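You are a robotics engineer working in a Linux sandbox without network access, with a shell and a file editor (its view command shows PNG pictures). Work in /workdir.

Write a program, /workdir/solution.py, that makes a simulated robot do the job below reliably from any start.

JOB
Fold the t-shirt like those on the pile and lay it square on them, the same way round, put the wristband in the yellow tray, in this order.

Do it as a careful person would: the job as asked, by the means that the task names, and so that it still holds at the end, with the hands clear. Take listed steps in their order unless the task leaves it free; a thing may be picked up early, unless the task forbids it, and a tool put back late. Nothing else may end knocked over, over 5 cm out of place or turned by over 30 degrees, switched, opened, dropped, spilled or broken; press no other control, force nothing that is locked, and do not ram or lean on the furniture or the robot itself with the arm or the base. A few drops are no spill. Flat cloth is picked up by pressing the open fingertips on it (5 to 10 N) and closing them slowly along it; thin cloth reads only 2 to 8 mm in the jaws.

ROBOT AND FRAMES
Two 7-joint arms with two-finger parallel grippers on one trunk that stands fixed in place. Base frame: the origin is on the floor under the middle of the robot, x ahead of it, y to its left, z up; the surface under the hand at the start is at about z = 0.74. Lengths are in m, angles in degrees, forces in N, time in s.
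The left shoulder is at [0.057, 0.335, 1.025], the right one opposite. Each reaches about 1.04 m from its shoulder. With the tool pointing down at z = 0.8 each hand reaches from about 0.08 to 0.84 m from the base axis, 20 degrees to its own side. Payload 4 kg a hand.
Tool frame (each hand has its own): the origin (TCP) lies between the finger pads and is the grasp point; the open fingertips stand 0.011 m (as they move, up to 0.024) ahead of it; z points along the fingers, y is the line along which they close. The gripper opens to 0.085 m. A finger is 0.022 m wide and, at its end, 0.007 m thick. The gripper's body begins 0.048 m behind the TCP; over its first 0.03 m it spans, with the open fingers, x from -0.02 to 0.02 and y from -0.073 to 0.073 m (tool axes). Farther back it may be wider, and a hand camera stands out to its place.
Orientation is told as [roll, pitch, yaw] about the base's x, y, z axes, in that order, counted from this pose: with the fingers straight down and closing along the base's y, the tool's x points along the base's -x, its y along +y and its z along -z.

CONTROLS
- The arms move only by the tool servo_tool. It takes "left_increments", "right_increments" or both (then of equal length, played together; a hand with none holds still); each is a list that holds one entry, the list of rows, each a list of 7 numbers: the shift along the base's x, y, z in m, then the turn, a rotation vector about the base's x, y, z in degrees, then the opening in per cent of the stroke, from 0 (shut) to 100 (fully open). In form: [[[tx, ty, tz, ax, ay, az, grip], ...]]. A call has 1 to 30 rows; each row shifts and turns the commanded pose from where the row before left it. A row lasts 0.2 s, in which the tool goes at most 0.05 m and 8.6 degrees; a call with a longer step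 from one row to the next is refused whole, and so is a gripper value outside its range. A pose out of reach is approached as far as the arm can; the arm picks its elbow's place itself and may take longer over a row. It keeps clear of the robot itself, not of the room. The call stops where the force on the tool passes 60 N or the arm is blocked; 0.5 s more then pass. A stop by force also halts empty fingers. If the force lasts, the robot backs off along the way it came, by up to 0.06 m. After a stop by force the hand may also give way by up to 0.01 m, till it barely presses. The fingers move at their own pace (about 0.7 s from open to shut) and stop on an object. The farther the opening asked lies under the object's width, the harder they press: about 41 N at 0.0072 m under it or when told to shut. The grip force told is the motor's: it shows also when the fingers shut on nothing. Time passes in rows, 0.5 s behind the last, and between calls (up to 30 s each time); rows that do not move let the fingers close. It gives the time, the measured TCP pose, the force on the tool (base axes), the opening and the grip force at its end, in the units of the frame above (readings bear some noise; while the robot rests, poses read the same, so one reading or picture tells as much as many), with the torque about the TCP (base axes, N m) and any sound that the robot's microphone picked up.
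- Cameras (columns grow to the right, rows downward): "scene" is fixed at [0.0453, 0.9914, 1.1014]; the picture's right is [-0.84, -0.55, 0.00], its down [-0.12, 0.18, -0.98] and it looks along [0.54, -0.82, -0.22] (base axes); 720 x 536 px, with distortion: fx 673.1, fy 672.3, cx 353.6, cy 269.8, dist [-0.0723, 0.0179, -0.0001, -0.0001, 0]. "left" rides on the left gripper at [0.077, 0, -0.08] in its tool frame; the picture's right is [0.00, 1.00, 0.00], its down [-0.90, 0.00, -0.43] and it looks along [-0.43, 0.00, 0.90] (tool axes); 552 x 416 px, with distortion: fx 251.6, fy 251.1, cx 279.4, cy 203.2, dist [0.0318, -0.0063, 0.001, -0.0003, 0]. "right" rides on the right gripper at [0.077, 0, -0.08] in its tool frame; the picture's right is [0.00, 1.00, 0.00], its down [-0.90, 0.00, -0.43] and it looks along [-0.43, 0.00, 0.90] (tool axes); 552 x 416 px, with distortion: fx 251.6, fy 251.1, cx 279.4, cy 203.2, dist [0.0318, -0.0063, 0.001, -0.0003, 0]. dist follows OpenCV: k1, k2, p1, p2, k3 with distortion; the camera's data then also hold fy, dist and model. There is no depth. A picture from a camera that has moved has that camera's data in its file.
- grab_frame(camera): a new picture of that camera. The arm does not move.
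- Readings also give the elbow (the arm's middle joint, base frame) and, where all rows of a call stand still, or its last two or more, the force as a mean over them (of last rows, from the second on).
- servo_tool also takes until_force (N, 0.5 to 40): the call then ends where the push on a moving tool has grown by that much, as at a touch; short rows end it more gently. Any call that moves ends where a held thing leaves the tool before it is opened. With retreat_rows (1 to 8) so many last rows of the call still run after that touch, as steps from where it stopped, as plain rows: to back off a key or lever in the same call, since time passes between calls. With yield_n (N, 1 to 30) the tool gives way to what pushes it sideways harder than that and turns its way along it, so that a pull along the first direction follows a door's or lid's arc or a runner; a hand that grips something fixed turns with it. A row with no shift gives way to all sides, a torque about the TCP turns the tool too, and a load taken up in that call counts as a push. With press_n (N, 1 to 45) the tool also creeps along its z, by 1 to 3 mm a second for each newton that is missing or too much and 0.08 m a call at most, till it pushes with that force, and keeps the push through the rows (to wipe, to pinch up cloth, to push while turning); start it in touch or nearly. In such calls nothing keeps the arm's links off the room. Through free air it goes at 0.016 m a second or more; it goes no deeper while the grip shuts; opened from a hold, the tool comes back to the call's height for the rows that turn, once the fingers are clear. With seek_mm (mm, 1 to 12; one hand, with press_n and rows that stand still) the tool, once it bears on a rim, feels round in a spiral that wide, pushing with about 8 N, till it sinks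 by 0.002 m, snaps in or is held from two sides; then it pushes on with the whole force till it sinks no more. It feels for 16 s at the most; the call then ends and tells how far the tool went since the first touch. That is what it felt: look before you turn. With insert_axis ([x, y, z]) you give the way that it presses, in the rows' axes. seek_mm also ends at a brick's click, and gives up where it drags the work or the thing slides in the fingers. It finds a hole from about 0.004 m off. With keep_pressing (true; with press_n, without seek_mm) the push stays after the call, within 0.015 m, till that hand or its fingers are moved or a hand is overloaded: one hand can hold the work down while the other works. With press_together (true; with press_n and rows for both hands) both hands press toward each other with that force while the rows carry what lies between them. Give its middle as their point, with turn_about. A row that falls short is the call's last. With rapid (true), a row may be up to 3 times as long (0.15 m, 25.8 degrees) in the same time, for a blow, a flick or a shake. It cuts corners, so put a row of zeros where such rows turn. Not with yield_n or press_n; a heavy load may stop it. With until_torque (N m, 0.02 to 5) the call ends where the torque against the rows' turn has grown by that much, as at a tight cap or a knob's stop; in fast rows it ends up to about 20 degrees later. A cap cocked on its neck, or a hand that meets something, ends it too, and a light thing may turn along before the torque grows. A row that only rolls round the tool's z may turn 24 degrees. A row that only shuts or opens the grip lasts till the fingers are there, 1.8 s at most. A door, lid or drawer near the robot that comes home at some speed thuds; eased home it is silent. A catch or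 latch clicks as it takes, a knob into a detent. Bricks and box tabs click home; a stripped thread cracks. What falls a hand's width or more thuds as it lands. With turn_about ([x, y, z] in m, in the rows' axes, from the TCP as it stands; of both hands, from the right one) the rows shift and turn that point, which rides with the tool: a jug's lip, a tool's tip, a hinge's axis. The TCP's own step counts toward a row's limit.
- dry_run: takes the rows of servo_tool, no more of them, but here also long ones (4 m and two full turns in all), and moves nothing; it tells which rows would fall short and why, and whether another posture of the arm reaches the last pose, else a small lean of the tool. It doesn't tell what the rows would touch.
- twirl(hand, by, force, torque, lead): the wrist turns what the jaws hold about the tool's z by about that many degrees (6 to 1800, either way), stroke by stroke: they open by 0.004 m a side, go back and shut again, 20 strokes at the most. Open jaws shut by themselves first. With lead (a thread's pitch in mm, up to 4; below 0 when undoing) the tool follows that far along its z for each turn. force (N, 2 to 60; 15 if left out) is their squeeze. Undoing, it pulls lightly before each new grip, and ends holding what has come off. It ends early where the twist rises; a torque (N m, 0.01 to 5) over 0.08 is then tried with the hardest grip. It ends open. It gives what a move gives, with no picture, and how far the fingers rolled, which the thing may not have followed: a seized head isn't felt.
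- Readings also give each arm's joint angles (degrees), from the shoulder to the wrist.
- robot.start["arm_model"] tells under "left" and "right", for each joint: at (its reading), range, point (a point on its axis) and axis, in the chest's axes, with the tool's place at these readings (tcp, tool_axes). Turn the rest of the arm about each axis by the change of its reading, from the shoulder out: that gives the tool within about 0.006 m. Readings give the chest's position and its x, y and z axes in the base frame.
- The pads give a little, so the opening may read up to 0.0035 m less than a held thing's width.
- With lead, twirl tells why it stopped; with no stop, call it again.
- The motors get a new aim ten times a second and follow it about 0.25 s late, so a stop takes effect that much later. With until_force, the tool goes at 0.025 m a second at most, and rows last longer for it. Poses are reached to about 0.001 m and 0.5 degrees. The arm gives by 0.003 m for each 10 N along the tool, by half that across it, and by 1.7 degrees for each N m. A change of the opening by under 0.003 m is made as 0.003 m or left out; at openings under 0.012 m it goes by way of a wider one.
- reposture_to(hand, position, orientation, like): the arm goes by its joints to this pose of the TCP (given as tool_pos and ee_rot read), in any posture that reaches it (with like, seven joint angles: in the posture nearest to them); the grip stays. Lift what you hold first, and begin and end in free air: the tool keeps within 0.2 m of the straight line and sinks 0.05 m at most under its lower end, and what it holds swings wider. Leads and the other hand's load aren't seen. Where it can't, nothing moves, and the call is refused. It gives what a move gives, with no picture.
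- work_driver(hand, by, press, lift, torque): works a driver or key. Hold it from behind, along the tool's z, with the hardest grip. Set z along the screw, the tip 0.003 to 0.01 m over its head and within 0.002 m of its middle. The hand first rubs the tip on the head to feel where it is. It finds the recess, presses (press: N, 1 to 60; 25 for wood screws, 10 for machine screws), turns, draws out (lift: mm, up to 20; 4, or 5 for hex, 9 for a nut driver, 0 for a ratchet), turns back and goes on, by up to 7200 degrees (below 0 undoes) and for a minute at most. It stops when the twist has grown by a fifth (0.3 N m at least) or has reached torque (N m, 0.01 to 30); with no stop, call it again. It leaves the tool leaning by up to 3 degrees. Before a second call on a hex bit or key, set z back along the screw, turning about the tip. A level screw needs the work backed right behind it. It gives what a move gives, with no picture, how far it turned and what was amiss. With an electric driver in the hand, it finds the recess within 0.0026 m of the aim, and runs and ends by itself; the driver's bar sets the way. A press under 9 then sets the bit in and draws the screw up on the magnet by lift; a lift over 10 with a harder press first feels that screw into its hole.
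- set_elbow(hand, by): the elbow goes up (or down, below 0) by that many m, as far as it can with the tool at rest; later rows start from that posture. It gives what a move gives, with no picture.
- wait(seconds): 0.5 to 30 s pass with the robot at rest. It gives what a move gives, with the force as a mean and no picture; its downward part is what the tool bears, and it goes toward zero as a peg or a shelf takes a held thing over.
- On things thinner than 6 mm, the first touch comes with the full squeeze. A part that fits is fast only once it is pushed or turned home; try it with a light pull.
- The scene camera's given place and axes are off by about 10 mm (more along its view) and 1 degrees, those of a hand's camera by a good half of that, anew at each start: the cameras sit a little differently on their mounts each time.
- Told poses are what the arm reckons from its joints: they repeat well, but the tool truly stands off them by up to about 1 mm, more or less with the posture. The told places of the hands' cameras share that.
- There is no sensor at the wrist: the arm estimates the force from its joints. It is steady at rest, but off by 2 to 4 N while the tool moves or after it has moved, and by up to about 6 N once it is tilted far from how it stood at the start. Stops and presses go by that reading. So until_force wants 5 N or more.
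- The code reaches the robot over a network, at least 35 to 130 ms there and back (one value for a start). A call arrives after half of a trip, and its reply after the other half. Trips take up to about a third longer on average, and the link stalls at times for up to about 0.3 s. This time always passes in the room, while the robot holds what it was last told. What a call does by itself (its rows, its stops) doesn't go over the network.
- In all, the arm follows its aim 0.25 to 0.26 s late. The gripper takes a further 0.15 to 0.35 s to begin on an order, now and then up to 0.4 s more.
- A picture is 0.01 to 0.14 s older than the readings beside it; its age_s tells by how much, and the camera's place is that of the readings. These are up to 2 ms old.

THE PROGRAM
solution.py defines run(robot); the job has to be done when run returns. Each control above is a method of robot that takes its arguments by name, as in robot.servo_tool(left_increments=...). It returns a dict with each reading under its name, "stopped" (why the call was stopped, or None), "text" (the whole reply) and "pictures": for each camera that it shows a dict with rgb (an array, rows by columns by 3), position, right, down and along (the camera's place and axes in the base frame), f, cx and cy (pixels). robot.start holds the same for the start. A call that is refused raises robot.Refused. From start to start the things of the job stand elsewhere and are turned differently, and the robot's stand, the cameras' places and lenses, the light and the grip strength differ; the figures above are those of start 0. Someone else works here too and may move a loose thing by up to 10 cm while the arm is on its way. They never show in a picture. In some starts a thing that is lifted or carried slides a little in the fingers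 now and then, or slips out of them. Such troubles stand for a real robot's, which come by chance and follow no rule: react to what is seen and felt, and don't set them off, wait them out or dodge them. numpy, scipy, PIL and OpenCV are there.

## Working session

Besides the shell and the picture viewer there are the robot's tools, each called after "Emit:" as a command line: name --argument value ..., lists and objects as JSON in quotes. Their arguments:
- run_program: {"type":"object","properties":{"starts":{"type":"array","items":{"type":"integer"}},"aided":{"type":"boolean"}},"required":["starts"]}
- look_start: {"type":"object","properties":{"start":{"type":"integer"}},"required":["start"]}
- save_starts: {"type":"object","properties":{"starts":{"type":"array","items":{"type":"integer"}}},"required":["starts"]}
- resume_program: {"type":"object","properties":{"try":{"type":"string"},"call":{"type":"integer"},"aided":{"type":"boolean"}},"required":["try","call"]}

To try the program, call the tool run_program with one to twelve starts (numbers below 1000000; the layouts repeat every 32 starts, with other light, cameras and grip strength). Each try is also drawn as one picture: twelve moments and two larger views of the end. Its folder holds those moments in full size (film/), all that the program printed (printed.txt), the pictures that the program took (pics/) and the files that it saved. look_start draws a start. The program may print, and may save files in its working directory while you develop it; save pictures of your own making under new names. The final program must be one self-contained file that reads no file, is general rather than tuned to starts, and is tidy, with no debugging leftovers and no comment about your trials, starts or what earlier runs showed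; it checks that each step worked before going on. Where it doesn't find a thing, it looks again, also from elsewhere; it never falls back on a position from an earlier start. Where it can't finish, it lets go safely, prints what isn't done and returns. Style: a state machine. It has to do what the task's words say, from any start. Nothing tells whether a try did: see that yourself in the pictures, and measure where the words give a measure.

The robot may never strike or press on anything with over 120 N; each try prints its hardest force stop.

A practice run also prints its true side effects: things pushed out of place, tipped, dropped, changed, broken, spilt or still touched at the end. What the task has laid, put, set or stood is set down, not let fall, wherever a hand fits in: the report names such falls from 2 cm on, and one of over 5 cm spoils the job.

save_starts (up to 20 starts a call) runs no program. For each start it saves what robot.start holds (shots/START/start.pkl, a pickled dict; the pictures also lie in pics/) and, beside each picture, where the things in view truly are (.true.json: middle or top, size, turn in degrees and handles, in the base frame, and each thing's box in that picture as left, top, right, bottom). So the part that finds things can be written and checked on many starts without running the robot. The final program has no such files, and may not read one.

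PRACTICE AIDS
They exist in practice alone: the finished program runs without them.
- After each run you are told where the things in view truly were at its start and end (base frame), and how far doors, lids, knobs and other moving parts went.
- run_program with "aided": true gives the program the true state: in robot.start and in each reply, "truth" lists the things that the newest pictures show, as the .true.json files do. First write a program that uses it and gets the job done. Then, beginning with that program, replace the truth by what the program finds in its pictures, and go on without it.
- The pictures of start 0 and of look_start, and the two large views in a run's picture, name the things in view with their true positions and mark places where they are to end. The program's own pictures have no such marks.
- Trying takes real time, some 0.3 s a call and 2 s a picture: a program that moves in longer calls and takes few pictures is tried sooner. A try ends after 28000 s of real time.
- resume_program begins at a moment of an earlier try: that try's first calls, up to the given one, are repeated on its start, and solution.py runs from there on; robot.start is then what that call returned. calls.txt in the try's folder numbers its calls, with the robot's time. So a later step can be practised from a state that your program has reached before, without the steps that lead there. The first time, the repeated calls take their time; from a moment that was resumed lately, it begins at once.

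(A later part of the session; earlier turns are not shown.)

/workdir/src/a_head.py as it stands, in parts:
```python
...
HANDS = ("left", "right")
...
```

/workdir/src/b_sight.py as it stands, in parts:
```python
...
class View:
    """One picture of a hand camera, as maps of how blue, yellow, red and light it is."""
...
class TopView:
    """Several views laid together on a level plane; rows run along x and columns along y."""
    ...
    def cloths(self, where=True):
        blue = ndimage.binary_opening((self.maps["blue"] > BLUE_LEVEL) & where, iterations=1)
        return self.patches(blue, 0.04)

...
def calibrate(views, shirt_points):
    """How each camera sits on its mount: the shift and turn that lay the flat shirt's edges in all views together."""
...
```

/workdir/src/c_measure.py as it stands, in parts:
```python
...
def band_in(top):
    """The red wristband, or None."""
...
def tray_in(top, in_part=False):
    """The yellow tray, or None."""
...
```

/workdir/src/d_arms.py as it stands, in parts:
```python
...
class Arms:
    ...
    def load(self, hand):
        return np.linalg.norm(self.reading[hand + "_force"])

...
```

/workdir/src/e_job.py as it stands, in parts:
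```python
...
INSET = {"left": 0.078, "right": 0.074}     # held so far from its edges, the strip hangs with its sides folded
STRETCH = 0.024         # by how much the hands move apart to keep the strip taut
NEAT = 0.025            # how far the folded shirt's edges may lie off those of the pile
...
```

```bash
cd /workdir; cat dev/ten.py; cat dev/met.py
```

```text
import sys,pickle,numpy as np
for run in sys.argv[1:]:
    L=pickle.load(open('/workdir/runs/%s/log.pkl'%run,'rb')); o=[r for g,r in L if g=='stack' and all(0.001<r.get(h+'_opening',0)<.015 for h in('left','right'))]
    print(run[-3:],'T',' '.join('%4.1f'%((r['right_force'][1]-r['left_force'][1])/2) for r in o),'| Fz %.0f %.0f'%(o[0]['left_force'][2],o[0]['right_force'][2]),'| ol',' '.join('%.1f'%(1000*r['left_opening']) for r in o),'| or',' '.join('%.1f'%(1000*r['right_opening']) for r in o))
"""met.py runs...: outline of the laid shirt from the height map (cached), in the pile's frame"""
import sys,os,pickle; sys.path.insert(0,'/workdir/dev')
src=open('/workdir/dev/hm.py').read().split("if __name__")[0].replace("    im=cv2.applyColorMap","    return U,V,H,cloth,rgb,st\n    im=cv2.applyColorMap").replace("np.arange(0.18,-0.18,-res)","np.arange(0.195,-0.195,-res)"); exec(src)
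def maps(run):
    f='/workdir/runs/%s/hm.pkl'%run
    if not os.path.exists(f):
        U,V,H,cloth,rgb,st=hmap(run,'scan_pile'); pickle.dump((U[:,0],V[0],H.astype('f2'),cloth,rgb.astype('u1'),st['pile'][2]['top']),open(f,'wb'))
    return pickle.load(open(f,'rb'))
def metric(run):
    us,vs,H,cloth,rgb,top=maps(run); H=H.astype('f4')-top; U,V=np.meshgrid(us,vs,indexing='ij')
    m=cloth&((H>.009)|(V>.146)|(V<-.149)|(np.abs(V)<.09)); m=ndimage.binary_opening(ndimage.binary_fill_holes(m),iterations=3); l,n=ndimage.label(m); m=l==1+np.argmax(np.bincount(l.ravel())[1:])
    rows=[i for i in range(len(us)) if .025<us[i]<.345 and m[i].sum()>100]; u=us[rows]
    Lf=np.array([vs[m[i]].max() for i in rows]); Rt=np.array([-vs[m[i]].min() for i in rows]); at=lambda x,c:np.median(x[np.abs(u-c)<.02])
    h=H[ndimage.binary_erosion(m,iterations=10)&(U<.29)&(U>.03)]
    em=(rgb[...,0].astype(int)-rgb[...,2]>40)&(U<.27)&(U>.08)&(np.abs(V)<.09)
    return dict(m=m,L=[at(Lf,c) for c in(.05,.17,.30)],R=[at(Rt,c) for c in(.05,.17,.30)],out=[np.percentile(x,98)-np.median(x) for x in(Lf,Rt)],W=np.percentile(Lf,98)+np.percentile(Rt,98),hump=np.percentile(h,99)-np.median(h),sd=h.std(),ev=V[em].mean(),eu=U[em].mean(),rgb=rgb,H=H)
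def setting(run):
    L=pickle.load(open('/workdir/runs/%s/log.pkl'%run,'rb')); o=[r for g,r in L if g=='stack' and all(0.001<r.get(h+'_opening',0)<.015 for h in HANDS)]
    s=pickle.load(open('/workdir/runs/%s/state_stack.pkl'%run,'rb'))['shirt'][2]; f=s['frame'][2]; F=Frame(f['origin'],f['yaw'])
    def z(r,h): return (Rotation.from_euler('xyz',r[h+'_ee_rot'],degrees=True).as_matrix()@np.diag([-1,1,-1]))[:,2]
    lean=lambda r,h:math.degrees(math.atan2(-z(r,h)[1],-z(r,h)[2])); p=[F.local(np.array(o[0][h+'_tool_pos'])+TIP*z(o[0],h)) for h in HANDS]
    back=max(o,key=lambda r:r['right_tool_pos'][0]*(r['right_tool_pos'][2]>1)); tries=sum(1 for g,r in L if g=='stack' and r.get('left_tool_pos',[0,0,1])[2]<.775 and r['right_tool_pos'][2]<.775)
    return dict(inl=s['left']@[1,.35]-p[0][1],inr=p[1][1]-s['right']@[1,.35],w=(s['left']-s['right'])@[1,.35],tl=lean(o[0],'left'),rel=lean(back,'left')-lean(o[0],'left'),tr=lean(back,'right'),ol=o[-1]['left_opening'],orr=o[-1]['right_opening'],n=tries)
if __name__=='__main__':
    ims=[]
    for run in sys.argv[2:]:
        if not os.path.exists('/workdir/runs/%s/state_scan_pile.pkl'%run) or 'stacked' not in pickle.load(open('/workdir/runs/%s/state_scan_pile.pkl'%run,'rb')): continue
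        M=metric(run); S=setting(run); j=lambda v:' '.join('%3.0f'%(1000*x) for x in v); k=run.split('start')[1]
        print('%s L%-2d in %s w %s tl %2.0f%+3.0f tr%+3.0f o %.1f %.1f n%d | L %s R %s | W %s out %s hump %s ev %s'%(k,int(k)%32,j([S['inl'],S['inr']]),j([S['w']]),S['tl'],S['rel'],S['tr'],1000*S['ol'],1000*S['orr'],S['n'],j(M['L']),j(M['R']),j([M['W']]),j(M['out']),j([M['hump']]),j([M['ev']])))
        pic=np.ascontiguousarray(np.clip(M['rgb'][...,::-1]*(120/np.median(M['rgb'][M['m']].mean(1))),0,255).astype('u1')); cv2.drawContours(pic,cv2.findContours(M['m'].astype('u1'),0,1)[0],-1,(0,0,255),1); cv2.putText(pic,k,(4,18),0,.6,(0,0,255),2)
        hm=cv2.applyColorMap(np.clip(M['H']/.05*255,0,255).astype('u1'),cv2.COLORMAP_TURBO); hm[~M['m']]=255; ims.append(np.vstack([pic,hm]) if len(sys.argv)<16 else pic)
    c=6 if len(ims)<13 else 7; ims+=[ims[0]*0]*(-len(ims)%c); cv2.imwrite(sys.argv[1],np.vstack([np.hstack(ims[i:i+c]) for i in range(0,len(ims),c)]))
```

```bash
cd /workdir; grep -A2 -E "turn_over" runs/031_start734/trace.txt | cut -c1-220 | head -120
```

```text
#17/17 turn_over n=9 t=36.5 wall=62  
     l [0.4999, 0.25, 1.1236] F [0.8, 0.6, -0.4] o 0.0 18.0 [ -5  20 -24  69   8  92 -18]
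     r [0.4995, -0.2511, 1.1247] F [0.3, 0.4, 1.5] o 0.0 17.0 [16 18 10 70 -3 92 -7]
#18/18 turn_over n=-1 t=41.8 wall=71  
     r [0.5, -0.2496, 1.1246] F [0.2, 1.6, -0.2] o 0.0 17.4 [-28  35 -76  68  34 100 -39]
#19/19 turn_over n=1 t=42.6 wall=73  
     l [0.4999, 0.25, 1.1236] F [0.9, 1.1, 0.1] o 0.0 17.6 [ -5  20 -24  69   8  92 -17]
     r [0.5001, -0.2496, 1.1245] F [0.2, 1.7, -0.2] o 0.0 17.0 [-28  35 -76  68  34 100 -39]
#20/20 turn_over n=14 t=46.4 wall=80  
     l [0.2632, -0.257, 0.864] F [3.2, 0.6, 0.2] o 0.0 17.4 [ 54  62 -26  46   4  83 -69]
     r [0.803, -0.3308, 0.8644] F [0.0, 2.1, 2.5] o 0.0 17.7 [ -7  71 -50  28  54  83 -47]
#23/23 turn_over n=2 t=48.3 wall=85  
     l [0.2636, -0.2565, 0.78] F [2.6, 0.0, 0.9] o 0.0445 0.0 [ 53  67 -25  50   5  74 -67]
     r [0.8029, -0.3306, 0.7797] F [1.9, -0.2, 1.3] o 0.0437 0.0 [ -9  76 -50  34  57  75 -51]
#24/24 turn_over n=8 t=50.5 wall=150  
     l [0.2632, -0.2361, 0.7679] F [1.1, -1.0, 5.0] o 0.0048 5.9 [ 51  66 -26  58   6  68 -67]
     r [0.8151, -0.3129, 0.7683] F [-0.8, -0.7, 8.6] o 0.0045 5.5 [ -5  79 -49  28  56  76 -50]
#25/25 turn_over n=1 t=51.2 wall=181  
     l [0.2634, -0.2344, 0.7935] F [1.9, 0.7, 0.4] o 0.0039 4.1 [ 51  64 -27  57   6  72 -68]
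     r [0.8145, -0.3118, 0.794] F [-1.3, -1.6, -0.5] o 0.0036 4.0 [ -4  77 -49  26  55  78 -49]
#26/26 turn_over n=9 t=52.7 wall=256 stopped in row 4 (right hand): the held thing left the tool; the commanded pose is now the measured one 
     l [0.2618, -0.2333, 0.9121] F [3.5, 1.6, 0.0] o 0.0045 3.9 [ 48  50 -28  62   4  72 -68]
     r [0.813, -0.3239, 0.9121] F [0.6, -0.7, 1.7] o 0.0 18.2 [ -6  69 -53  24  55  85 -34]
#28/28 turn_over n=1 t=54.6 wall=293  
     l [0.2614, -0.2337, 0.8742] F [4.2, 0.1, -1.3] o 0.0039 4.4 [ 48  52 -28  65   4  67 -68]
#29/29 turn_over n=22 t=59.9 wall=392 stopped in row 22 (left hand): the force on the tool changed by as much as was asked; the commanded pose now lies on the row's line, as far along as the tool got 
     l [0.2615, -0.2337, 0.7709] F [1.1, 1.7, 2.4] o 0.0045 4.1 [ 49  60 -26  69   5  56 -65]
#30/30 turn_over n=3 t=62.0 wall=417  
     l [0.2621, -0.2339, 0.771] F [1.0, 0.9, 2.6] o 0.03 0.0 [ 49  60 -26  69   5  55 -65]
#31/31 turn_over n=4 t=63.3 wall=434  
     l [0.2614, -0.2328, 0.9229] F [3.7, -0.3, 1.0] o 0.03 0.1 [ 49  49 -26  61   2  73 -68]
== TURN_OVER -> INSPECT call 31 stray 0.0000 top 0.7744 
#32/32 turn_over n=13 t=67.0 wall=440  
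     l [0.4998, 0.2501, 1.1239] F [0.8, -0.3, 1.6] o 0.0 16.8 [ -3  20 -20  70   6  92 -16]
     r [0.5, -0.2501, 1.1247] F [1.6, 2.8, -0.7] o 0.0 18.3 [-27  34 -74  68  32  99 -37]
#33/33 turn_over n=-1 t=70.2 wall=447  
     r [0.4996, -0.2503, 1.1247] F [-1.1, -0.2, 0.3] o 0.0 19.1 [ -3  20 -20  69   7  92 -16]
#34/34 turn_over n=1 t=71.0 wall=448  
     l [0.4998, 0.25, 1.1239] F [0.9, 0.0, 1.8] o 0.0 17.4 [ -3  20 -20  70   6  92 -16]
     r [0.5005, -0.2498, 1.1247] F [-1.0, -0.1, 0.4] o 0.0 18.6 [ -3  20 -20  69   7  92 -16]
#35/35 turn_over n=5 t=72.8 wall=451  
     l [0.3601, 0.1704, 1.1934] F [-0.1, 1.5, 1.6] o 0.0 16.8 [  6  -2 -26  82   4  91 -31]
     r [0.3605, -0.1099, 1.1942] F [-0.4, 2.1, 2.2] o 0.0 18.4 [ 15   4 -29  77   9  92 -43]
#38/38 turn_over n=6 t=74.9 wall=456  
     l [0.617, 0.1702, 1.1925] F [-1.1, 3.3, 0.0] o 0.0 16.4 [  8  26 -24  51  19  87 -26]
     r [0.6173, -0.1093, 1.1932] F [0.9, -0.2, 2.6] o 0.0 19.0 [ 16  30 -23  44  22  91 -31]
--
#56/56 turn_over n=9 t=94.2 wall=497  
     l [0.5005, 0.2497, 1.1233] F [-0.7, 0.8, 1.5] o 0.0 16.6 [ -8  21 -28  69  10  93 -19]
     r [0.4999, -0.2484, 1.1239] F [-1.3, -1.1, 1.2] o 0.0 18.3 [12 18  3 70 -1 92 -9]
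#57/57 turn_over n=-1 t=98.5 wall=504  
     r [0.5003, -0.2497, 1.1248] F [-0.7, 0.7, -0.7] o 0.0 18.7 [-27  35 -76  68  34 101 -39]
#58/58 turn_over n=1 t=99.3 wall=506  
     l [0.5, 0.2498, 1.1234] F [-0.2, 0.8, 1.3] o 0.0 16.4 [ -8  21 -29  69  10  92 -19]
     r [0.4995, -0.2505, 1.1246] F [-0.1, 0.2, 0.1] o 0.0 19.2 [-28  34 -76  68  34 100 -39]
#59/59 turn_over n=14 t=102.7 wall=511  
     l [0.2638, -0.2646, 0.8631] F [2.4, -0.8, 0.5] o 0.0 16.7 [ 54  63 -29  44   7  84 -72]
     r [0.7923, -0.3007, 0.864] F [0.6, -0.3, 1.4] o 0.0 17.8 [ -4  71 -49  27  52  85 -52]
#62/62 turn_over n=2 t=104.5 wall=529  
     l [0.2632, -0.2637, 0.7799] F [1.4, -0.3, 0.3] o 0.044 0.0 [ 52  68 -29  50   9  73 -71]
     r [0.792, -0.3008, 0.7792] F [0.8, -0.1, -0.3] o 0.044 0.0 [ -6  76 -49  34  55  76 -57]
#63/63 turn_over n=8 t=106.8 wall=578  
     l [0.2629, -0.2447, 0.7685] F [2.6, -3.0, 7.1] o 0.0008 4.2 [ 50  67 -29  56   8  69 -70]
     r [0.8058, -0.2832, 0.7684] F [-2.6, -1.7, 6.0] o 0.0045 9.9 [ -2  79 -48  26  54  78 -54]
#64/64 turn_over n=6 t=108.6 wall=614  
     l [0.2632, -0.2636, 0.7661] F [3.5, 3.2, 8.6] o 0.0451 2.6 [ 53  69 -28  50   8  72 -70]
#65/65 turn_over n=8 t=110.8 wall=656  
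     l [0.2635, -0.2452, 0.7684] F [2.8, -0.6, 7.9] o 0.0 20.2 [ 50  66 -29  56   8  69 -69]
#66/66 turn_over n=6 t=112.6 wall=683  
     l [0.2632, -0.2652, 0.7662] F [2.4, 2.6, 7.2] o 0.0448 1.4 [ 53  69 -28  49   8  73 -70]
#67/67 turn_over n=8 t=114.8 wall=715  
     l [0.2634, -0.2456, 0.7683] F [2.7, -2.6, 9.2] o 0.0003 3.9 [ 50  67 -30  56   9  68 -70]
#69/69 turn_over n=1 t=116.7 wall=745  
     r [0.8057, -0.2832, 0.7683] F [-2.8, -1.1, 7.3] o 0.0036 22.8 [ -2  79 -48  26  54  78 -54]
#70/70 turn_over n=1 t=117.5 wall=761  
     r [0.8057, -0.2832, 0.7683] F [-2.8, -1.0, 7.3] o 0.0036 22.7 [ -2  79 -48  26  54  78 -54]
#71/71 turn_over n=3 t=120.7 wall=824  
     l [0.2637, -0.246, 0.7695] F [2.8, 0.1, 0.5] o 0.0255 0.1 [ 50  67 -30  56   9  69 -70]
     r [0.8056, -0.2834, 0.7689] F [-0.3, 0.0, 0.6] o 0.0283 0.0 [ -2  79 -48  26  54  78 -54]
#72/72 turn_over n=4 t=122.1 wall=844  
     l [0.2627, -0.2417, 0.917] F [3.0, -0.4, 1.9] o 0.0255 0.0 [ 51  57 -30  48   6  86 -72]
     r [0.8035, -0.2836, 0.9182] F [2.1, 2.0, 0.9] o 0.0283 0.1 [ -2  67 -47  26  50  85 -52]
--
#73/73 turn_over n=14 t=126.0 wall=850  
     l [0.4992, 0.254, 1.1175] F [-0.1, -0.4, 1.6] o 0.0 18.2 [ -8  21 -28  70  10  92 -19]
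     r [0.4997, -0.2499, 1.1202] F [1.7, 0.1, 0.1] o 0.0 19.3 [-27  33 -73  69  32  98 -37]
#74/74 turn_over n=-1 t=129.2 wall=856  
     r [0.4999, -0.2493, 1.1245] F [-1.6, -0.8, 2.8] o 0.0 18.9 [ -3  20 -21  69   7  92 -16]
#75/75 turn_over n=1 t=130.0 wall=857  
     l [0.4992, 0.2538, 1.1175] F [-0.7, -0.6, 1.5] o 0.0 18.8 [ -8  21 -28  70  10  92 -19]
     r [0.5005, -0.2507, 1.1244] F [-0.8, 0.6, 3.0] o 0.0 18.7 [ -3  20 -21  69   7  92 -16]
#76/76 turn_over n=5 t=131.6 wall=861  
     l [0.3597, 0.0939, 1.1874] F [2.4, 2.8, -0.2] o 0.0 18.8 [ 13   7 -36  76  12  93 -48]
     r [0.3599, -0.1908, 1.1937] F [0.7, 0.8, 1.7] o 0.0 18.5 [  2  -3 -25  83   3  91 -27]
#79/79 turn_over n=6 t=133.8 wall=866  
     l [0.6159, 0.094, 1.1866] F [-0.9, 0.9, 0.3] o 0.0 18.0 [ 16  33 -31  42  29  93 -35]
     r [0.6165, -0.1902, 1.1927] F [0.0, 0.6, 1.3] o 0.0 18.3 [  6  25 -22  53  17  85 -23]
--
#98/98 turn_over n=9 t=157.2 wall=917  
     l [0.4999, 0.2507, 1.1245] F [0.1, 0.4, 0.8] o 0.0 18.7 [ -5  20 -23  69   7  92 -17]
     r [0.4998, -0.2514, 1.125] F [0.5, -0.2, 1.4] o 0.0 18.9 [14 18  6 70 -2 92 -9]
#99/99 turn_over n=-1 t=162.3 wall=926  
     r [0.5, -0.2497, 1.1246] F [-0.5, 0.5, 1.4] o 0.0 18.2 [-27  34 -76  68  34 100 -39]
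#100/100 turn_over n=1 t=163.1 wall=928  
     l [0.4999, 0.2507, 1.1245] F [-0.4, 0.1, 0.2] o 0.0 18.5 [ -5  20 -23  69   7  92 -17]
     r [0.5, -0.2498, 1.1244] F [-0.5, 0.5, 1.4] o 0.0 19.0 [-28  35 -76  68  34 100 -39]
#101/101 turn_over n=14 t=166.5 wall=934  
     l [0.2633, -0.2656, 0.8639] F [1.9, 1.1, 2.4] o 0.0 18.5 [ 54  62 -25  44   4  84 -70]
     r [0.799, -0.2924, 0.8639] F [-0.6, 1.2, 1.8] o 0.0 18.5 [ -4  72 -50  27  54  84 -50]
#104/104 turn_over n=2 t=168.4 wall=948  
     l [0.2639, -0.2649, 0.7803] F [0.7, 0.5, -0.9] o 0.044 0.2 [ 54  68 -26  48   6  74 -69]
     r [0.7987, -0.294, 0.7798] F [-0.5, 0.3, 0.9] o 0.044 0.2 [ -5  76 -48  35  55  74 -55]
#105/105 turn_over n=8 t=170.6 wall=987  
     l [0.2632, -0.2456, 0.7692] F [1.8, -0.4, 8.2] o 0.0 18.8 [ 52  66 -26  55   6  70 -68]
     r [0.8116, -0.2763, 0.7679] F [-0.9, -1.8, 5.6] o 0.0064 7.7 [ -2  79 -49  27  57  77 -53]
#106/106 turn_over n=6 t=172.4 wall=1019  
     l [0.2637, -0.2652, 0.7669] F [3.6, 4.8, 9.2] o 0.0448 1.8 [ 54  69 -26  49   6  73 -68]
#107/107 turn_over n=8 t=174.6 wall=1060  
     l [0.2639, -0.2461, 0.7693] F [3.2, -1.9, 6.3] o 0.0025 4.1 [ 52  66 -26  55   5  69 -67]
#108/108 turn_over n=1 t=176.1 wall=1088  
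```

```bash
cd /workdir; python3 - <<'E'
import pickle,glob,numpy as np
for run in sorted(glob.glob('runs/03[01]_*')+glob.glob('runs/02[78]_*')):
    try: L=pickle.load(open(run+'/log.pkl','rb'))
    except Exception as e: continue
    o=[r for g,r in L if g=='turn_over' and 'left_opening' in r and r.get('right_opening',1)<.015 and r['right_tool_pos'][2]<.8 or (g=='turn_over' and 0.001<r.get('right_opening',1)<.015)]
    print(run[5:], ' '.join('%.1f/%.1f'%(1000*r['left_opening'],1000*r['right_opening']) for r in o[:6]), '| F', o[0]['left_force'][2], o[0]['right_force'][2])
E
```

```text
027_start608 4.8/4.0 4.4/4.0 4.4/4.0 4.4/4.0 4.4/3.6 | F 5.8 3.6
027_start610 3.7/4.4 3.7/4.4 3.7/4.4 3.7/4.4 3.7/4.4 | F 7.1 3.0
027_start611 3.4/4.2 3.4/4.2 3.4/3.4 3.4/3.4 3.4/3.4 | F 3.5 4.1
027_start614 3.6/3.6 3.6/3.6 3.6/3.2 3.6/3.2 3.6/3.2 | F 5.8 3.6
027_start617 4.4/5.6 4.0/3.6 4.0/3.6 4.0/3.6 4.0/3.6 | F 7.7 7.2
027_start618 4.4/3.6 4.0/3.6 4.0/3.6 4.0/3.6 4.0/3.6 | F 9.3 3.7
027_start620 4.0/4.0 4.0/3.5 3.5/3.5 3.5/3.5 3.5/3.5 | F 7.1 4.6
027_start621 4.3/5.2 4.1/5.2 4.1/4.9 4.1/4.9 4.1/5.2 | F 5.2 4.0
027_start625 3.5/3.5 3.5/3.5 3.5/3.1 3.5/3.1 3.5/3.1 | F 11.0 3.5
027_start629 3.6/4.4 3.6/4.4 3.6/4.4 3.6/4.4 3.6/4.4 | F 3.4 7.1
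027_start633 5.1/3.7 4.4/3.7 4.4/3.7 4.4/3.7 4.1/3.7 | F 10.0 5.7
027_start638 3.1/4.7 3.1/3.1 3.1/3.1 3.1/3.1 3.1/3.1 | F 6.5 4.2
028_start642 3.6/3.2 3.2/3.2 3.2/3.2 3.2/3.2 3.2/3.2 | F 7.9 5.1
028_start643 3.3/5.6 3.3/5.0 3.3/5.0 3.3/5.0 3.3/5.0 | F 5.0 4.5
028_start644 4.7/4.5 4.5/4.5 4.5/4.5 4.5/4.5 4.0/4.5 | F 7.7 4.7
028_start646 5.2/4.0 3.2/4.0 3.2/4.0 3.2/4.0 3.2/4.0 | F 6.7 2.8
028_start649 3.6/5.3 3.1/4.8 3.1/4.8 3.1/4.8 3.1/4.8 | F 10.6 3.3
028_start650 3.2/3.2 2.7/3.2 2.7/3.2 2.7/3.2 2.7/3.2 | F 9.0 3.0
028_start652 3.5/4.7 3.5/4.5 3.5/4.5 3.5/4.5 3.5/4.5 | F 8.9 2.3
028_start653 3.2/3.5 3.2/3.5 3.2/3.5 3.2/3.5 3.2/3.5 | F 8.4 6.3
028_start657 3.6/6.1 3.6/3.2 3.6/3.2 3.6/3.2 3.6/3.2 | F 11.9 3.8
028_start661 3.2/4.9 3.2/4.3 3.2/4.3 3.2/4.3 3.2/4.3 | F 2.1 5.6
028_start665 3.7/3.1 3.1/3.1 3.1/3.1 3.1/3.1 3.1/3.1 | F 6.5 5.7
028_start670 3.1/3.7 3.1/3.7 3.1/3.7 3.1/3.7 3.1/3.7 | F 4.5 5.5
030_start673 3.2/6.1 3.2/3.6 3.2/3.6 3.2/3.6 3.2/3.6 | F 3.0 4.9
030_start677 4.0/4.3 4.0/4.3 4.0/4.3 4.0/4.3 4.0/4.3 | F 5.7 5.4
030_start680 3.1/5.1 3.1/3.1 2.7/3.1 3.1/3.1 2.7/3.1 | F 6.4 5.6
030_start682 5.2/4.8 3.2/4.4 3.2/4.4 3.2/4.4 3.2/4.4 | F 7.5 6.2
030_start683 5.6/5.3 4.9/3.5 4.9/3.5 4.9/3.5 3.5/3.5 | F 5.0 4.8
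030_start688 5.1/3.9 4.3/3.5 4.3/3.5 4.3/3.5 4.3/3.5 | F 7.6 6.5
030_start690 3.6/3.6 3.6/3.6 3.6/3.6 3.6/3.6 3.6/3.6 | F 6.8 5.4
030_start692 4.8/4.8 4.5/4.8 4.5/4.5 4.5/4.5 4.5/4.8 | F 3.6 5.5
030_start694 4.4/5.6 4.0/3.6 4.0/3.6 4.0/3.6 4.0/3.2 | F 2.9 4.5
030_start696 3.2/4.0 3.2/4.0 3.2/4.0 3.2/4.0 3.2/4.0 | F 6.4 3.4
030_start700 4.4/3.5 4.0/3.5 4.0/3.5 4.0/3.5 4.0/3.5 | F 8.1 4.6
030_start703 3.5/3.5 3.5/3.3 3.5/3.3 3.5/3.3 3.5/3.5 | F 5.8 5.1
031_start704 3.8/3.8 3.8/3.8 3.8/3.8 3.8/3.8 3.8/3.5 | F 5.3 5.5
031_start707 3.6/3.2 3.6/3.2 3.2/3.2 3.2/3.2 3.2/3.2 | F 6.5 5.3
031_start710 3.1/3.1 3.1/3.1 3.1/3.1 3.1/3.1 2.8/3.1 | F 4.6 3.8
031_start711 5.3/3.1 3.1/3.1 3.1/3.1 3.1/3.1 3.1/3.1 | F 6.8 4.9
031_start719 3.7/3.2 3.7/3.2 3.7/3.2 3.7/3.2 3.7/3.2 | F 10.9 5.7
031_start723 6.0/3.6 3.2/3.6 3.2/3.6 3.2/3.6 3.2/3.6 | F 8.0 6.5
031_start725 7.3/5.0 3.3/5.0 3.3/5.0 3.3/4.3 3.3/5.0 | F 6.8 3.9
031_start730 3.6/3.2 3.6/3.2 3.6/3.2 3.6/3.2 3.2/3.2 | F 2.3 4.0
031_start731 4.0/6.7 4.0/3.5 4.0/3.5 4.0/3.5 3.5/3.5 | F 4.2 3.4
031_start733 3.2/5.1 3.2/5.1 2.7/5.1 2.7/3.2 2.7/3.2 | F 10.1 4.1
031_start734 4.8/4.5 3.9/3.6 0.8/4.5 45.1/3.6 0.0/3.6 44.8/3.6 | F 5.0 8.6
031_start742 3.8/4.6 3.8/3.8 3.8/3.8 3.8/3.8 3.8/3.8 | F 5.9 5.2
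```

```bash
cd /workdir; ls runs/031_start734/pics | grep png | tr '\n' ' '; python3 - <<'E'
import cv2,numpy as np,glob
d='runs/031_start734/pics/'
import os
names=sorted(f for f in os.listdir(d) if f.endswith('.png'))
print(names)
E
cat dev/tv.py | head -40
```

```text
000_left.png 000_right.png 000_scene.png 007_left.png 008_right.png 011_left.png 012_right.png 014_left.png 015_right.png 018_right.png 020_right.png 027_left.png 028_right.png 047_left.png 048_right.png 050_left.png 051_right.png 056_left.png 057_right.png 060_left.png 061_right.png 063_left.png 064_right.png 067_right.png 069_right.png 075_left.png 076_right.png 096_left.png 097_right.png 100_left.png 101_right.png 107_left.png 108_right.png 110_left.png 111_right.png 113_left.png 114_right.png 117_right.png 119_right.png 125_left.png 126_right.png 144_left.png 145_right.png 147_left.png 148_right.png 154_left.png 155_right.png 171_left.png 172_right.png 174_left.png 175_right.png 177_right.png 179_right.png 184_left.png 185_right.png 201_right.png 203_right.png 205_right.png 207_right.png 209_right.png 211_right.png 213_right.png 215_right.png 218_right.png 220_right.png 224_right.png 228_left.png 233_left.png 235_left.png 247_right.png 249_right.png 257_right.png 262_right.png ['000_left.png', '000_right.png', '000_scene.png', '007_left.png', '008_right.png', '011_left.png', '012_right.png', '014_left.png', '015_right.png', '018_right.png', '020_right.png', '027_left.png', '028_right.png', '047_left.png', '048_right.png', '050_left.png', '051_right.png', '056_left.png', '057_right.png', '060_left.png', '061_right.png', '063_left.png', '064_right.png', '067_right.png', '069_right.png', '075_left.png', '076_right.png', '096_left.png', '097_right.png', '100_left.png', '101_right.png', '107_left.png',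 '108_right.png', '110_left.png', '111_right.png', '113_left.png', '114_right.png', '117_right.png', '119_right.png', '125_left.png', '126_right.png', '144_left.png', '145_right.png', '147_left.png', '148_right.png', '154_left.png', '155_right.png', '171_left.png', '172_right.png', '174_left.png', '175_right.png', '177_right.png', '179_right.png', '184_left.png', '185_right.png', '201_right.png', '203_right.png', '205_right.png', '207_right.png', '209_right.png', '211_right.png', '213_right.png', '215_right.png', '218_right.png', '220_right.png', '224_right.png', '228_left.png', '233_left.png', '235_left.png', '247_right.png', '249_right.png', '257_right.png', '262_right.png']
"""tv.py out tag runs...: calibrated top views after a step"""
import sys,pickle; sys.path.insert(0,'/workdir/dev')
exec(''.join(open('/workdir/src/'+f).read() for f in('a_head.py','b_sight.py','c_measure.py')))
def load(run): return pickle.load(open('/workdir/runs/%s/log.pkl'%run,'rb')),pickle.load(open('/workdir/runs/%s/mounts.pkl'%run,'rb'))
def rgbtop(pics,M,cx,cy,h,w,z=0.742,res=0.0016):
    xs=np.arange(cx+h/2,cx-h/2,-res)[:int(h/res)-1]; ys=np.arange(cy+w/2,cy-w/2,-res)[:int(w/res)-1]
    P=np.stack([*np.meshgrid(xs,ys,indexing='ij'),np.full((len(xs),len(ys)),z)],-1); acc=0; tot=1e-12
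    for c,p in pics:
        v=View(c,p); a,b=v.project(P,M[c]); pl,_=v.pose(M[c])
        wt=cv2.remap(cv2.blur(cv2.erode(v.free.astype('f4'),np.ones((5,5)),borderValue=0),(9,9)),a,b,cv2.INTER_LINEAR)*((pl[2]-z)/np.linalg.norm(P-pl,axis=2))**20
        im=cv2.remap(np.ascontiguousarray(p['rgb'][...,::-1]),a,b,cv2.INTER_CUBIC).astype('f4')
        im*=200/np.percentile(p['rgb'][:230].reshape(-1,3)[:,::-1],85,axis=0)
        acc=acc+wt[...,None]*im; tot=tot+wt
    im=np.clip(acc/tot[...,None],0,255).astype('u1')
    return im,(lambda q:(int(round((cy+w/2-q[1])/res)),int(round((cx+h/2-q[0])/res))))
if __name__=='__main__':
  rows=[]
  for tag in sys.argv[2].split(','):
    ims=[]
    for run in sys.argv[3:]:
        L,M=load(run); pics=[(c,p) for t,r in L if t==tag for c,p in r.get('pictures',{}).items()]
        W=0.62 if tag=='turn_over' else 0.42
        if not pics: continue
        if tag=='stack':
            if len(pics)<2: continue
            pp=pics[0][1]['position']; T=TopView([View(*pics[0])],M,0.775); m=[m for m in T.cloths() if np.linalg.norm(T.xy[m].mean(0)-pp[:2])<.15][0]; pile=Pile(T,m); c=pile.frame.at(.178,0)
            im,f=rgbtop(pics[-1:],M,c[0],c[1],0.5,0.44,0.785,0.0012)
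            cv2.polylines(im,[np.array([f(pile.frame.at(u,v)) for u,v in((-.007,-.143),(-.007,.143),(.365,.143),(.365,-.143))])],True,(0,0,255),1)
        else:
            pics=pics[-4:]; c=np.mean([p['position'] for _,p in pics],0)
            im,f=rgbtop(pics,M,c[0]+0.05,c[1]+(0.03 if W>.5 else 0),0.78,W,res=0.0018)
        cv2.putText(im,run.split('start')[1],(4,18),0,0.6,(0,0,255),2); ims.append(im)
    if ims: rows.append(np.hstack(ims))
  w=max(r.shape[1] for r in rows)
  cv2.imwrite(sys.argv[1],np.vstack([np.pad(r,((0,0),(0,w-r.shape[1]),(0,0))) for r in rows]))
```

```bash
cd /workdir; python3 - <<'E'
import cv2,numpy as np
d='runs/031_start734/pics/'
n=['027_left','075_left','125_left','028_right','076_right','126_right','145_right','148_right','172_right']
ims=[cv2.imread(d+x+'.png') for x in n]
for i,x in zip(ims,n): cv2.putText(i,x,(4,18),0,.6,(0,0,255),2)
cv2.imwrite('view/t.png',np.vstack([np.hstack(ims[i:i+3]) for i in(0,3,6)]))
E
```

```text
(no output)
```

View /workdir/view/t.png

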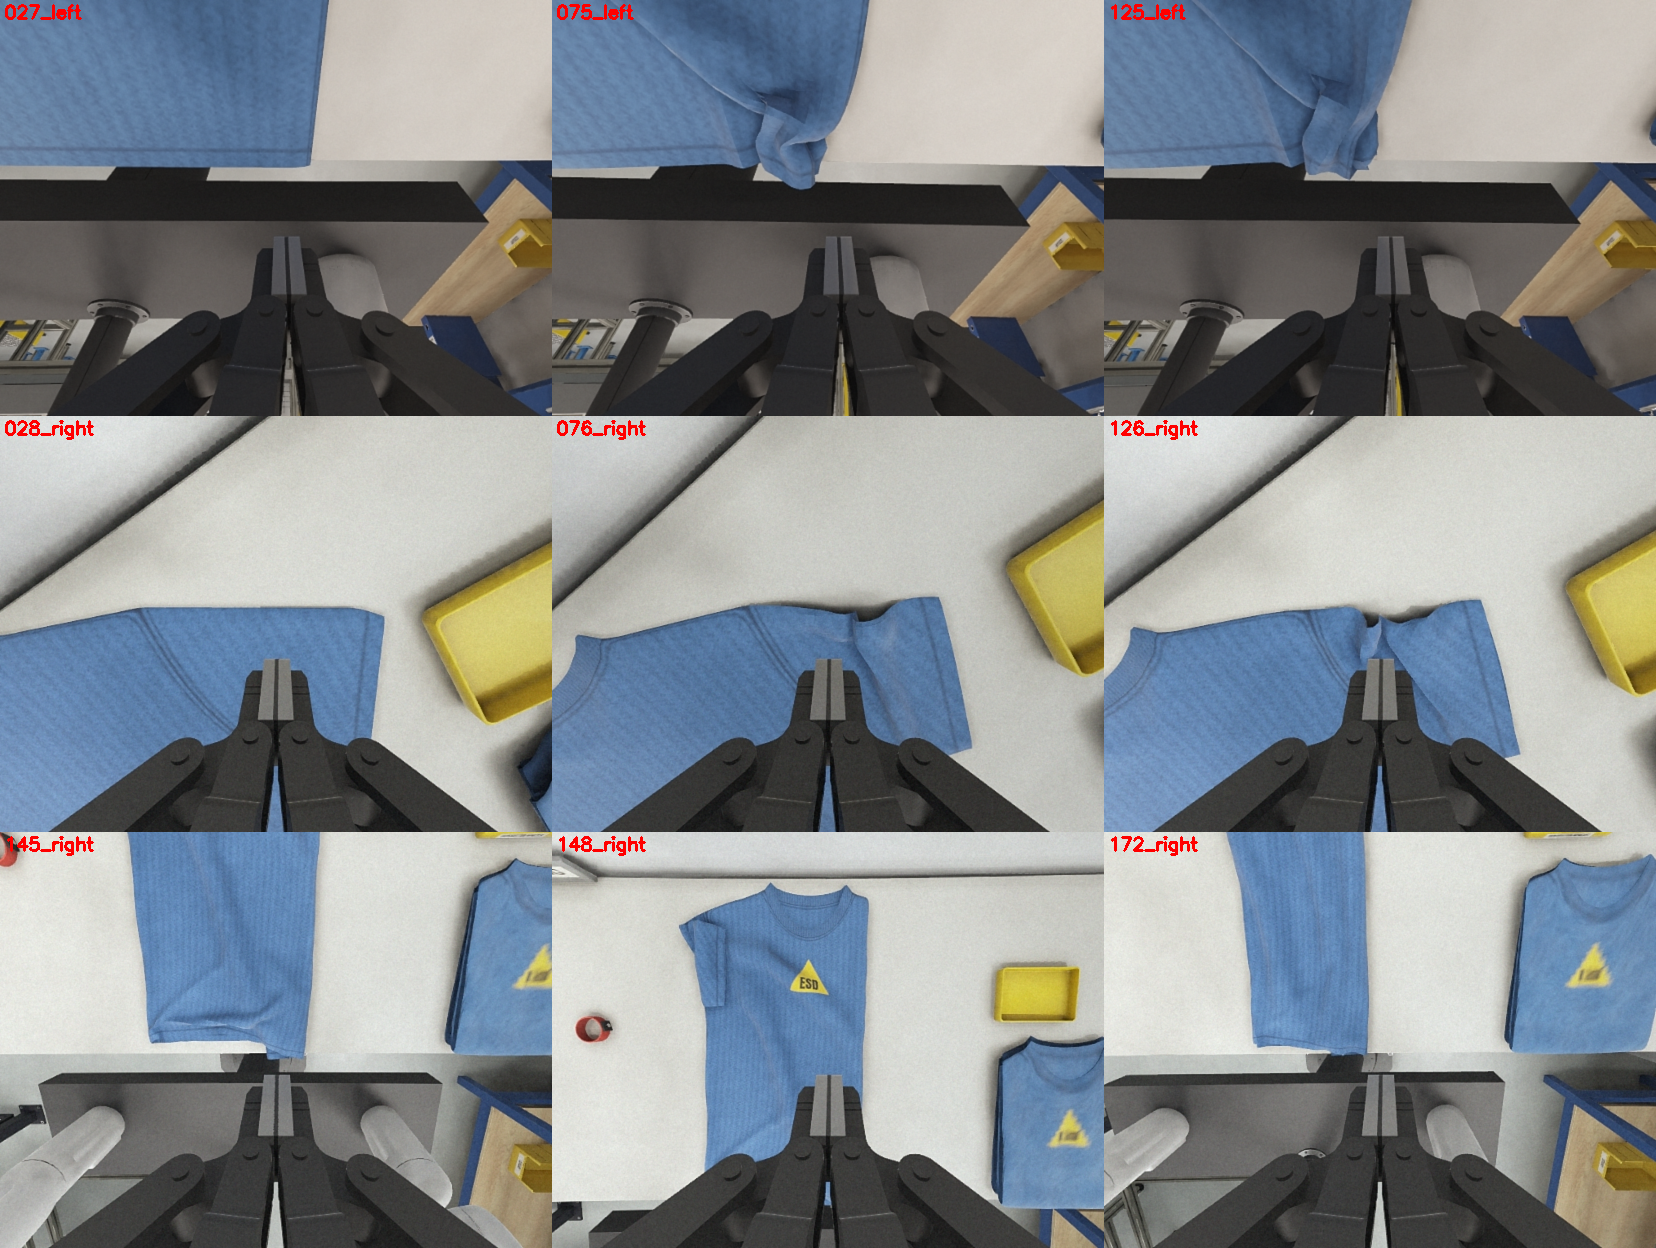

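```bash
cd /workdir; cat dev/reg.py; python3 dev/reg.py 2>&1 | tail -30
```

```text
import sys,os,glob; sys.argv=sys.argv[:1]
exec(open('/workdir/dev/met.py').read().split("if __name__=='__main__':")[0])
R=[]
for d in sorted(os.listdir('/workdir/runs')):
    if d[:3]<'021' or not os.path.exists('/workdir/runs/%s/hm.pkl'%d): continue
    M=metric(d); S=setting(d)
    if S['n']>1: continue
    us,vs,H,cloth,rgb,top=maps(d); H=M['H']; U,V=np.meshgrid(us,vs,indexing='ij'); core=ndimage.binary_erosion(M['m'],iterations=10)&(U<.29)&(U>.03); med=np.median(H[core])
    hl=np.percentile(H[core&(V>-.01)&(V<.09)],98)-med; hr=np.percentile(H[core&(V<-.01)&(V>-.09)],98)-med
    R.append([1000*S['inl']-70,1000*S['inr']-70,S['tl']-20,S['rel']-30,S['tr'],1000*S['w']-260,1000*(M['L'][2]-M['L'][0]),1000*(M['R'][2]-M['R'][0]),1000*M['out'][0],1000*M['out'][1],1000*M['hump'],1000*hl,1000*hr,1000*M['W'],1000*M['ev']])
R=np.array(R); X=np.c_[np.ones(len(R)),R[:,:6]]; print(len(R),'runs; const inl inr tl rel tr w')
for i,n in enumerate('flareL flareR outL outR hump humpL humpR W ev'.split()):
    y=R[:,6+i]; b=np.linalg.lstsq(X,y,rcond=None)[0]; s=(y-X@b).std(ddof=7); se=s*np.sqrt(np.diag(np.linalg.inv(X.T@X)))
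    print('%-7s'%n,' '.join('%6.2f(%.2f)'%z for z in zip(b,se)),'sd %.1f'%s)
80 runs; const inl inr tl rel tr w
flareL   13.48(1.43)  -0.54(0.16)   0.09(0.20)   0.14(0.13)  -0.07(0.09)  -0.06(0.17)  -0.11(0.10) sd 8.4
flareR    9.84(0.89)  -0.19(0.10)  -0.37(0.12)   0.08(0.08)  -0.01(0.06)   0.26(0.10)   0.11(0.06) sd 5.2
outL     11.21(0.79)  -0.36(0.09)   0.07(0.11)   0.10(0.07)  -0.05(0.05)  -0.10(0.09)  -0.09(0.06) sd 4.6
outR      8.29(0.52)  -0.05(0.06)  -0.08(0.07)   0.06(0.05)   0.04(0.03)   0.14(0.06)  -0.04(0.04) sd 3.1
hump     13.36(0.61)   0.08(0.07)   0.09(0.08)   0.08(0.06)   0.14(0.04)  -0.18(0.07)   0.06(0.04) sd 3.6
humpL    10.37(0.80)   0.13(0.09)   0.14(0.11)   0.11(0.07)   0.22(0.05)  -0.27(0.09)   0.08(0.06) sd 4.7
humpR     7.61(0.58)  -0.02(0.06)   0.17(0.08)   0.02(0.05)   0.05(0.04)  -0.33(0.07)  -0.00(0.04) sd 3.4
W       288.44(1.39)  -0.41(0.15)  -0.42(0.19)   0.21(0.13)  -0.13(0.09)   0.39(0.16)   0.64(0.10) sd 8.1
ev       -4.06(1.05)   0.14(0.11)   0.01(0.14)   0.01(0.10)   0.01(0.07)   0.06(0.12)   0.11(0.07) sd 6.1
```

```bash
cd /workdir; sed -i 's/^STRETCH = 0.024 /STRETCH = 0.032 /' src/e_job.py; grep -n "^STRETCH" src/e_job.py; cat runs/031_start734/pics/007_left.json; python3 - <<'E'
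import pickle,numpy as np,traceback
exec(''.join(open('/workdir/src/'+f).read() for f in('a_head.py','b_sight.py','c_measure.py')))
L=pickle.load(open('runs/031_start710/log.pkl','rb'))
pics=[(c,p) for t,r in L if t=='survey' for c,p in r.get('pictures',{}).items()]
print(len(pics),[c for c,p in pics])
def blank(p,val):
    q=dict(p); q['rgb']=np.zeros_like(p['rgb'])+np.array(val,'u1'); return q
M={h:np.zeros(6) for h in HANDS}
for val in ((200,200,200),(0,0,0),(60,100,170)):
  for which in ([0],[0,1,2,3,4,5]):
    views=[View(c,blank(p,val) if i in which else p) for i,(c,p) in enumerate(pics[:6])]
    try:
        top=TopView(views,M); print(val,which,len(top.cloths()),band_in(top),tray_in(top))
        if top.cloths(): m=calibrate(views,top.xy[top.cloths()[0]]); print('  ok')
    except Exception as e: print('  EXC',type(e),e)
E
```

```text
8:STRETCH = 0.032         # by how much the hands move apart to keep the strip taut
{"position": [0.4995, 0.5592, 1.265], "right": [1.0, 0.0095, 0.0016], "down": [0.0088, -0.9626, 0.271], "along": [0.0042, -0.2709, -0.9626], "f": 251.6, "cx": 279.4, "cy": 203.2, "fy": 251.1, "dist": [0.0318, -0.0063, 0.001, -0.0003, 0], "model": "radial", "age_s": 0.019}8 ['left', 'right', 'left', 'right', 'left', 'right', 'right', 'right']
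(200, 200, 200) [0] 2 <__main__.Footprint object at 0x7f2d5cc02e40> <__main__.Footprint object at 0x7f2d5cc4f610>
  EXC <class 'cv2.error'> OpenCV(4.12.0) /io/opencv/modules/calib3d/src/undistort.dispatch.cpp:347: error: (-215:Assertion failed) CV_IS_MAT(_src) && CV_IS_MAT(_dst) && (_src->rows == 1 || _src->cols == 1) && (_dst->rows == 1 || _dst->cols == 1) && _src->cols + _src->rows - 1 == _dst->rows + _dst->cols - 1 && (CV_MAT_TYPE(_src->type) == CV_32FC2 || CV_MAT_TYPE(_src->type) == CV_64FC2) && (CV_MAT_TYPE(_dst->type) == CV_32FC2 || CV_MAT_TYPE(_dst->type) == CV_64FC2) in function 'cvUndistortPointsInternal'

(200, 200, 200) [0, 1, 2, 3, 4, 5] 0 None None
(0, 0, 0) [0] 2 <__main__.Footprint object at 0x7f2d5cc4f390> <__main__.Footprint object at 0x7f2d5c2dcb00>
  EXC <class 'cv2.error'> OpenCV(4.12.0) /io/opencv/modules/calib3d/src/undistort.dispatch.cpp:347: error: (-215:Assertion failed) CV_IS_MAT(_src) && CV_IS_MAT(_dst) && (_src->rows == 1 || _src->cols == 1) && (_dst->rows == 1 || _dst->cols == 1) && _src->cols + _src->rows - 1 == _dst->rows + _dst->cols - 1 && (CV_MAT_TYPE(_src->type) == CV_32FC2 || CV_MAT_TYPE(_src->type) == CV_64FC2) && (CV_MAT_TYPE(_dst->type) == CV_32FC2 || CV_MAT_TYPE(_dst->type) == CV_64FC2) in function 'cvUndistortPointsInternal'

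(0, 0, 0) [0, 1, 2, 3, 4, 5] 0 None None
(60, 100, 170) [0] 3 None <__main__.Footprint object at 0x7f2d5c2dcb00>
  EXC <class 'cv2.error'> OpenCV(4.12.0) /io/opencv/modules/calib3d/src/undistort.dispatch.cpp:347: error: (-215:Assertion failed) CV_IS_MAT(_src) && CV_IS_MAT(_dst) && (_src->rows == 1 || _src->cols == 1) && (_dst->rows == 1 || _dst->cols == 1) && _src->cols + _src->rows - 1 == _dst->rows + _dst->cols - 1 && (CV_MAT_TYPE(_src->type) == CV_32FC2 || CV_MAT_TYPE(_src->type) == CV_64FC2) && (CV_MAT_TYPE(_dst->type) == CV_32FC2 || CV_MAT_TYPE(_dst->type) == CV_64FC2) in function 'cvUndistortPointsInternal'

(60, 100, 170) [0, 1, 2, 3, 4, 5] 1 None None
  EXC <class 'cv2.error'> OpenCV(4.12.0) /io/opencv/modules/calib3d/src/undistort.dispatch.cpp:347: error: (-215:Assertion failed) CV_IS_MAT(_src) && CV_IS_MAT(_dst) && (_src->rows == 1 || _src->cols == 1) && (_dst->rows == 1 || _dst->cols == 1) && _src->cols + _src->rows - 1 == _dst->rows + _dst->cols - 1 && (CV_MAT_TYPE(_src->type) == CV_32FC2 || CV_MAT_TYPE(_src->type) == CV_64FC2) && (CV_MAT_TYPE(_dst->type) == CV_32FC2 || CV_MAT_TYPE(_dst->type) == CV_64FC2) in function 'cvUndistortPointsInternal'
```

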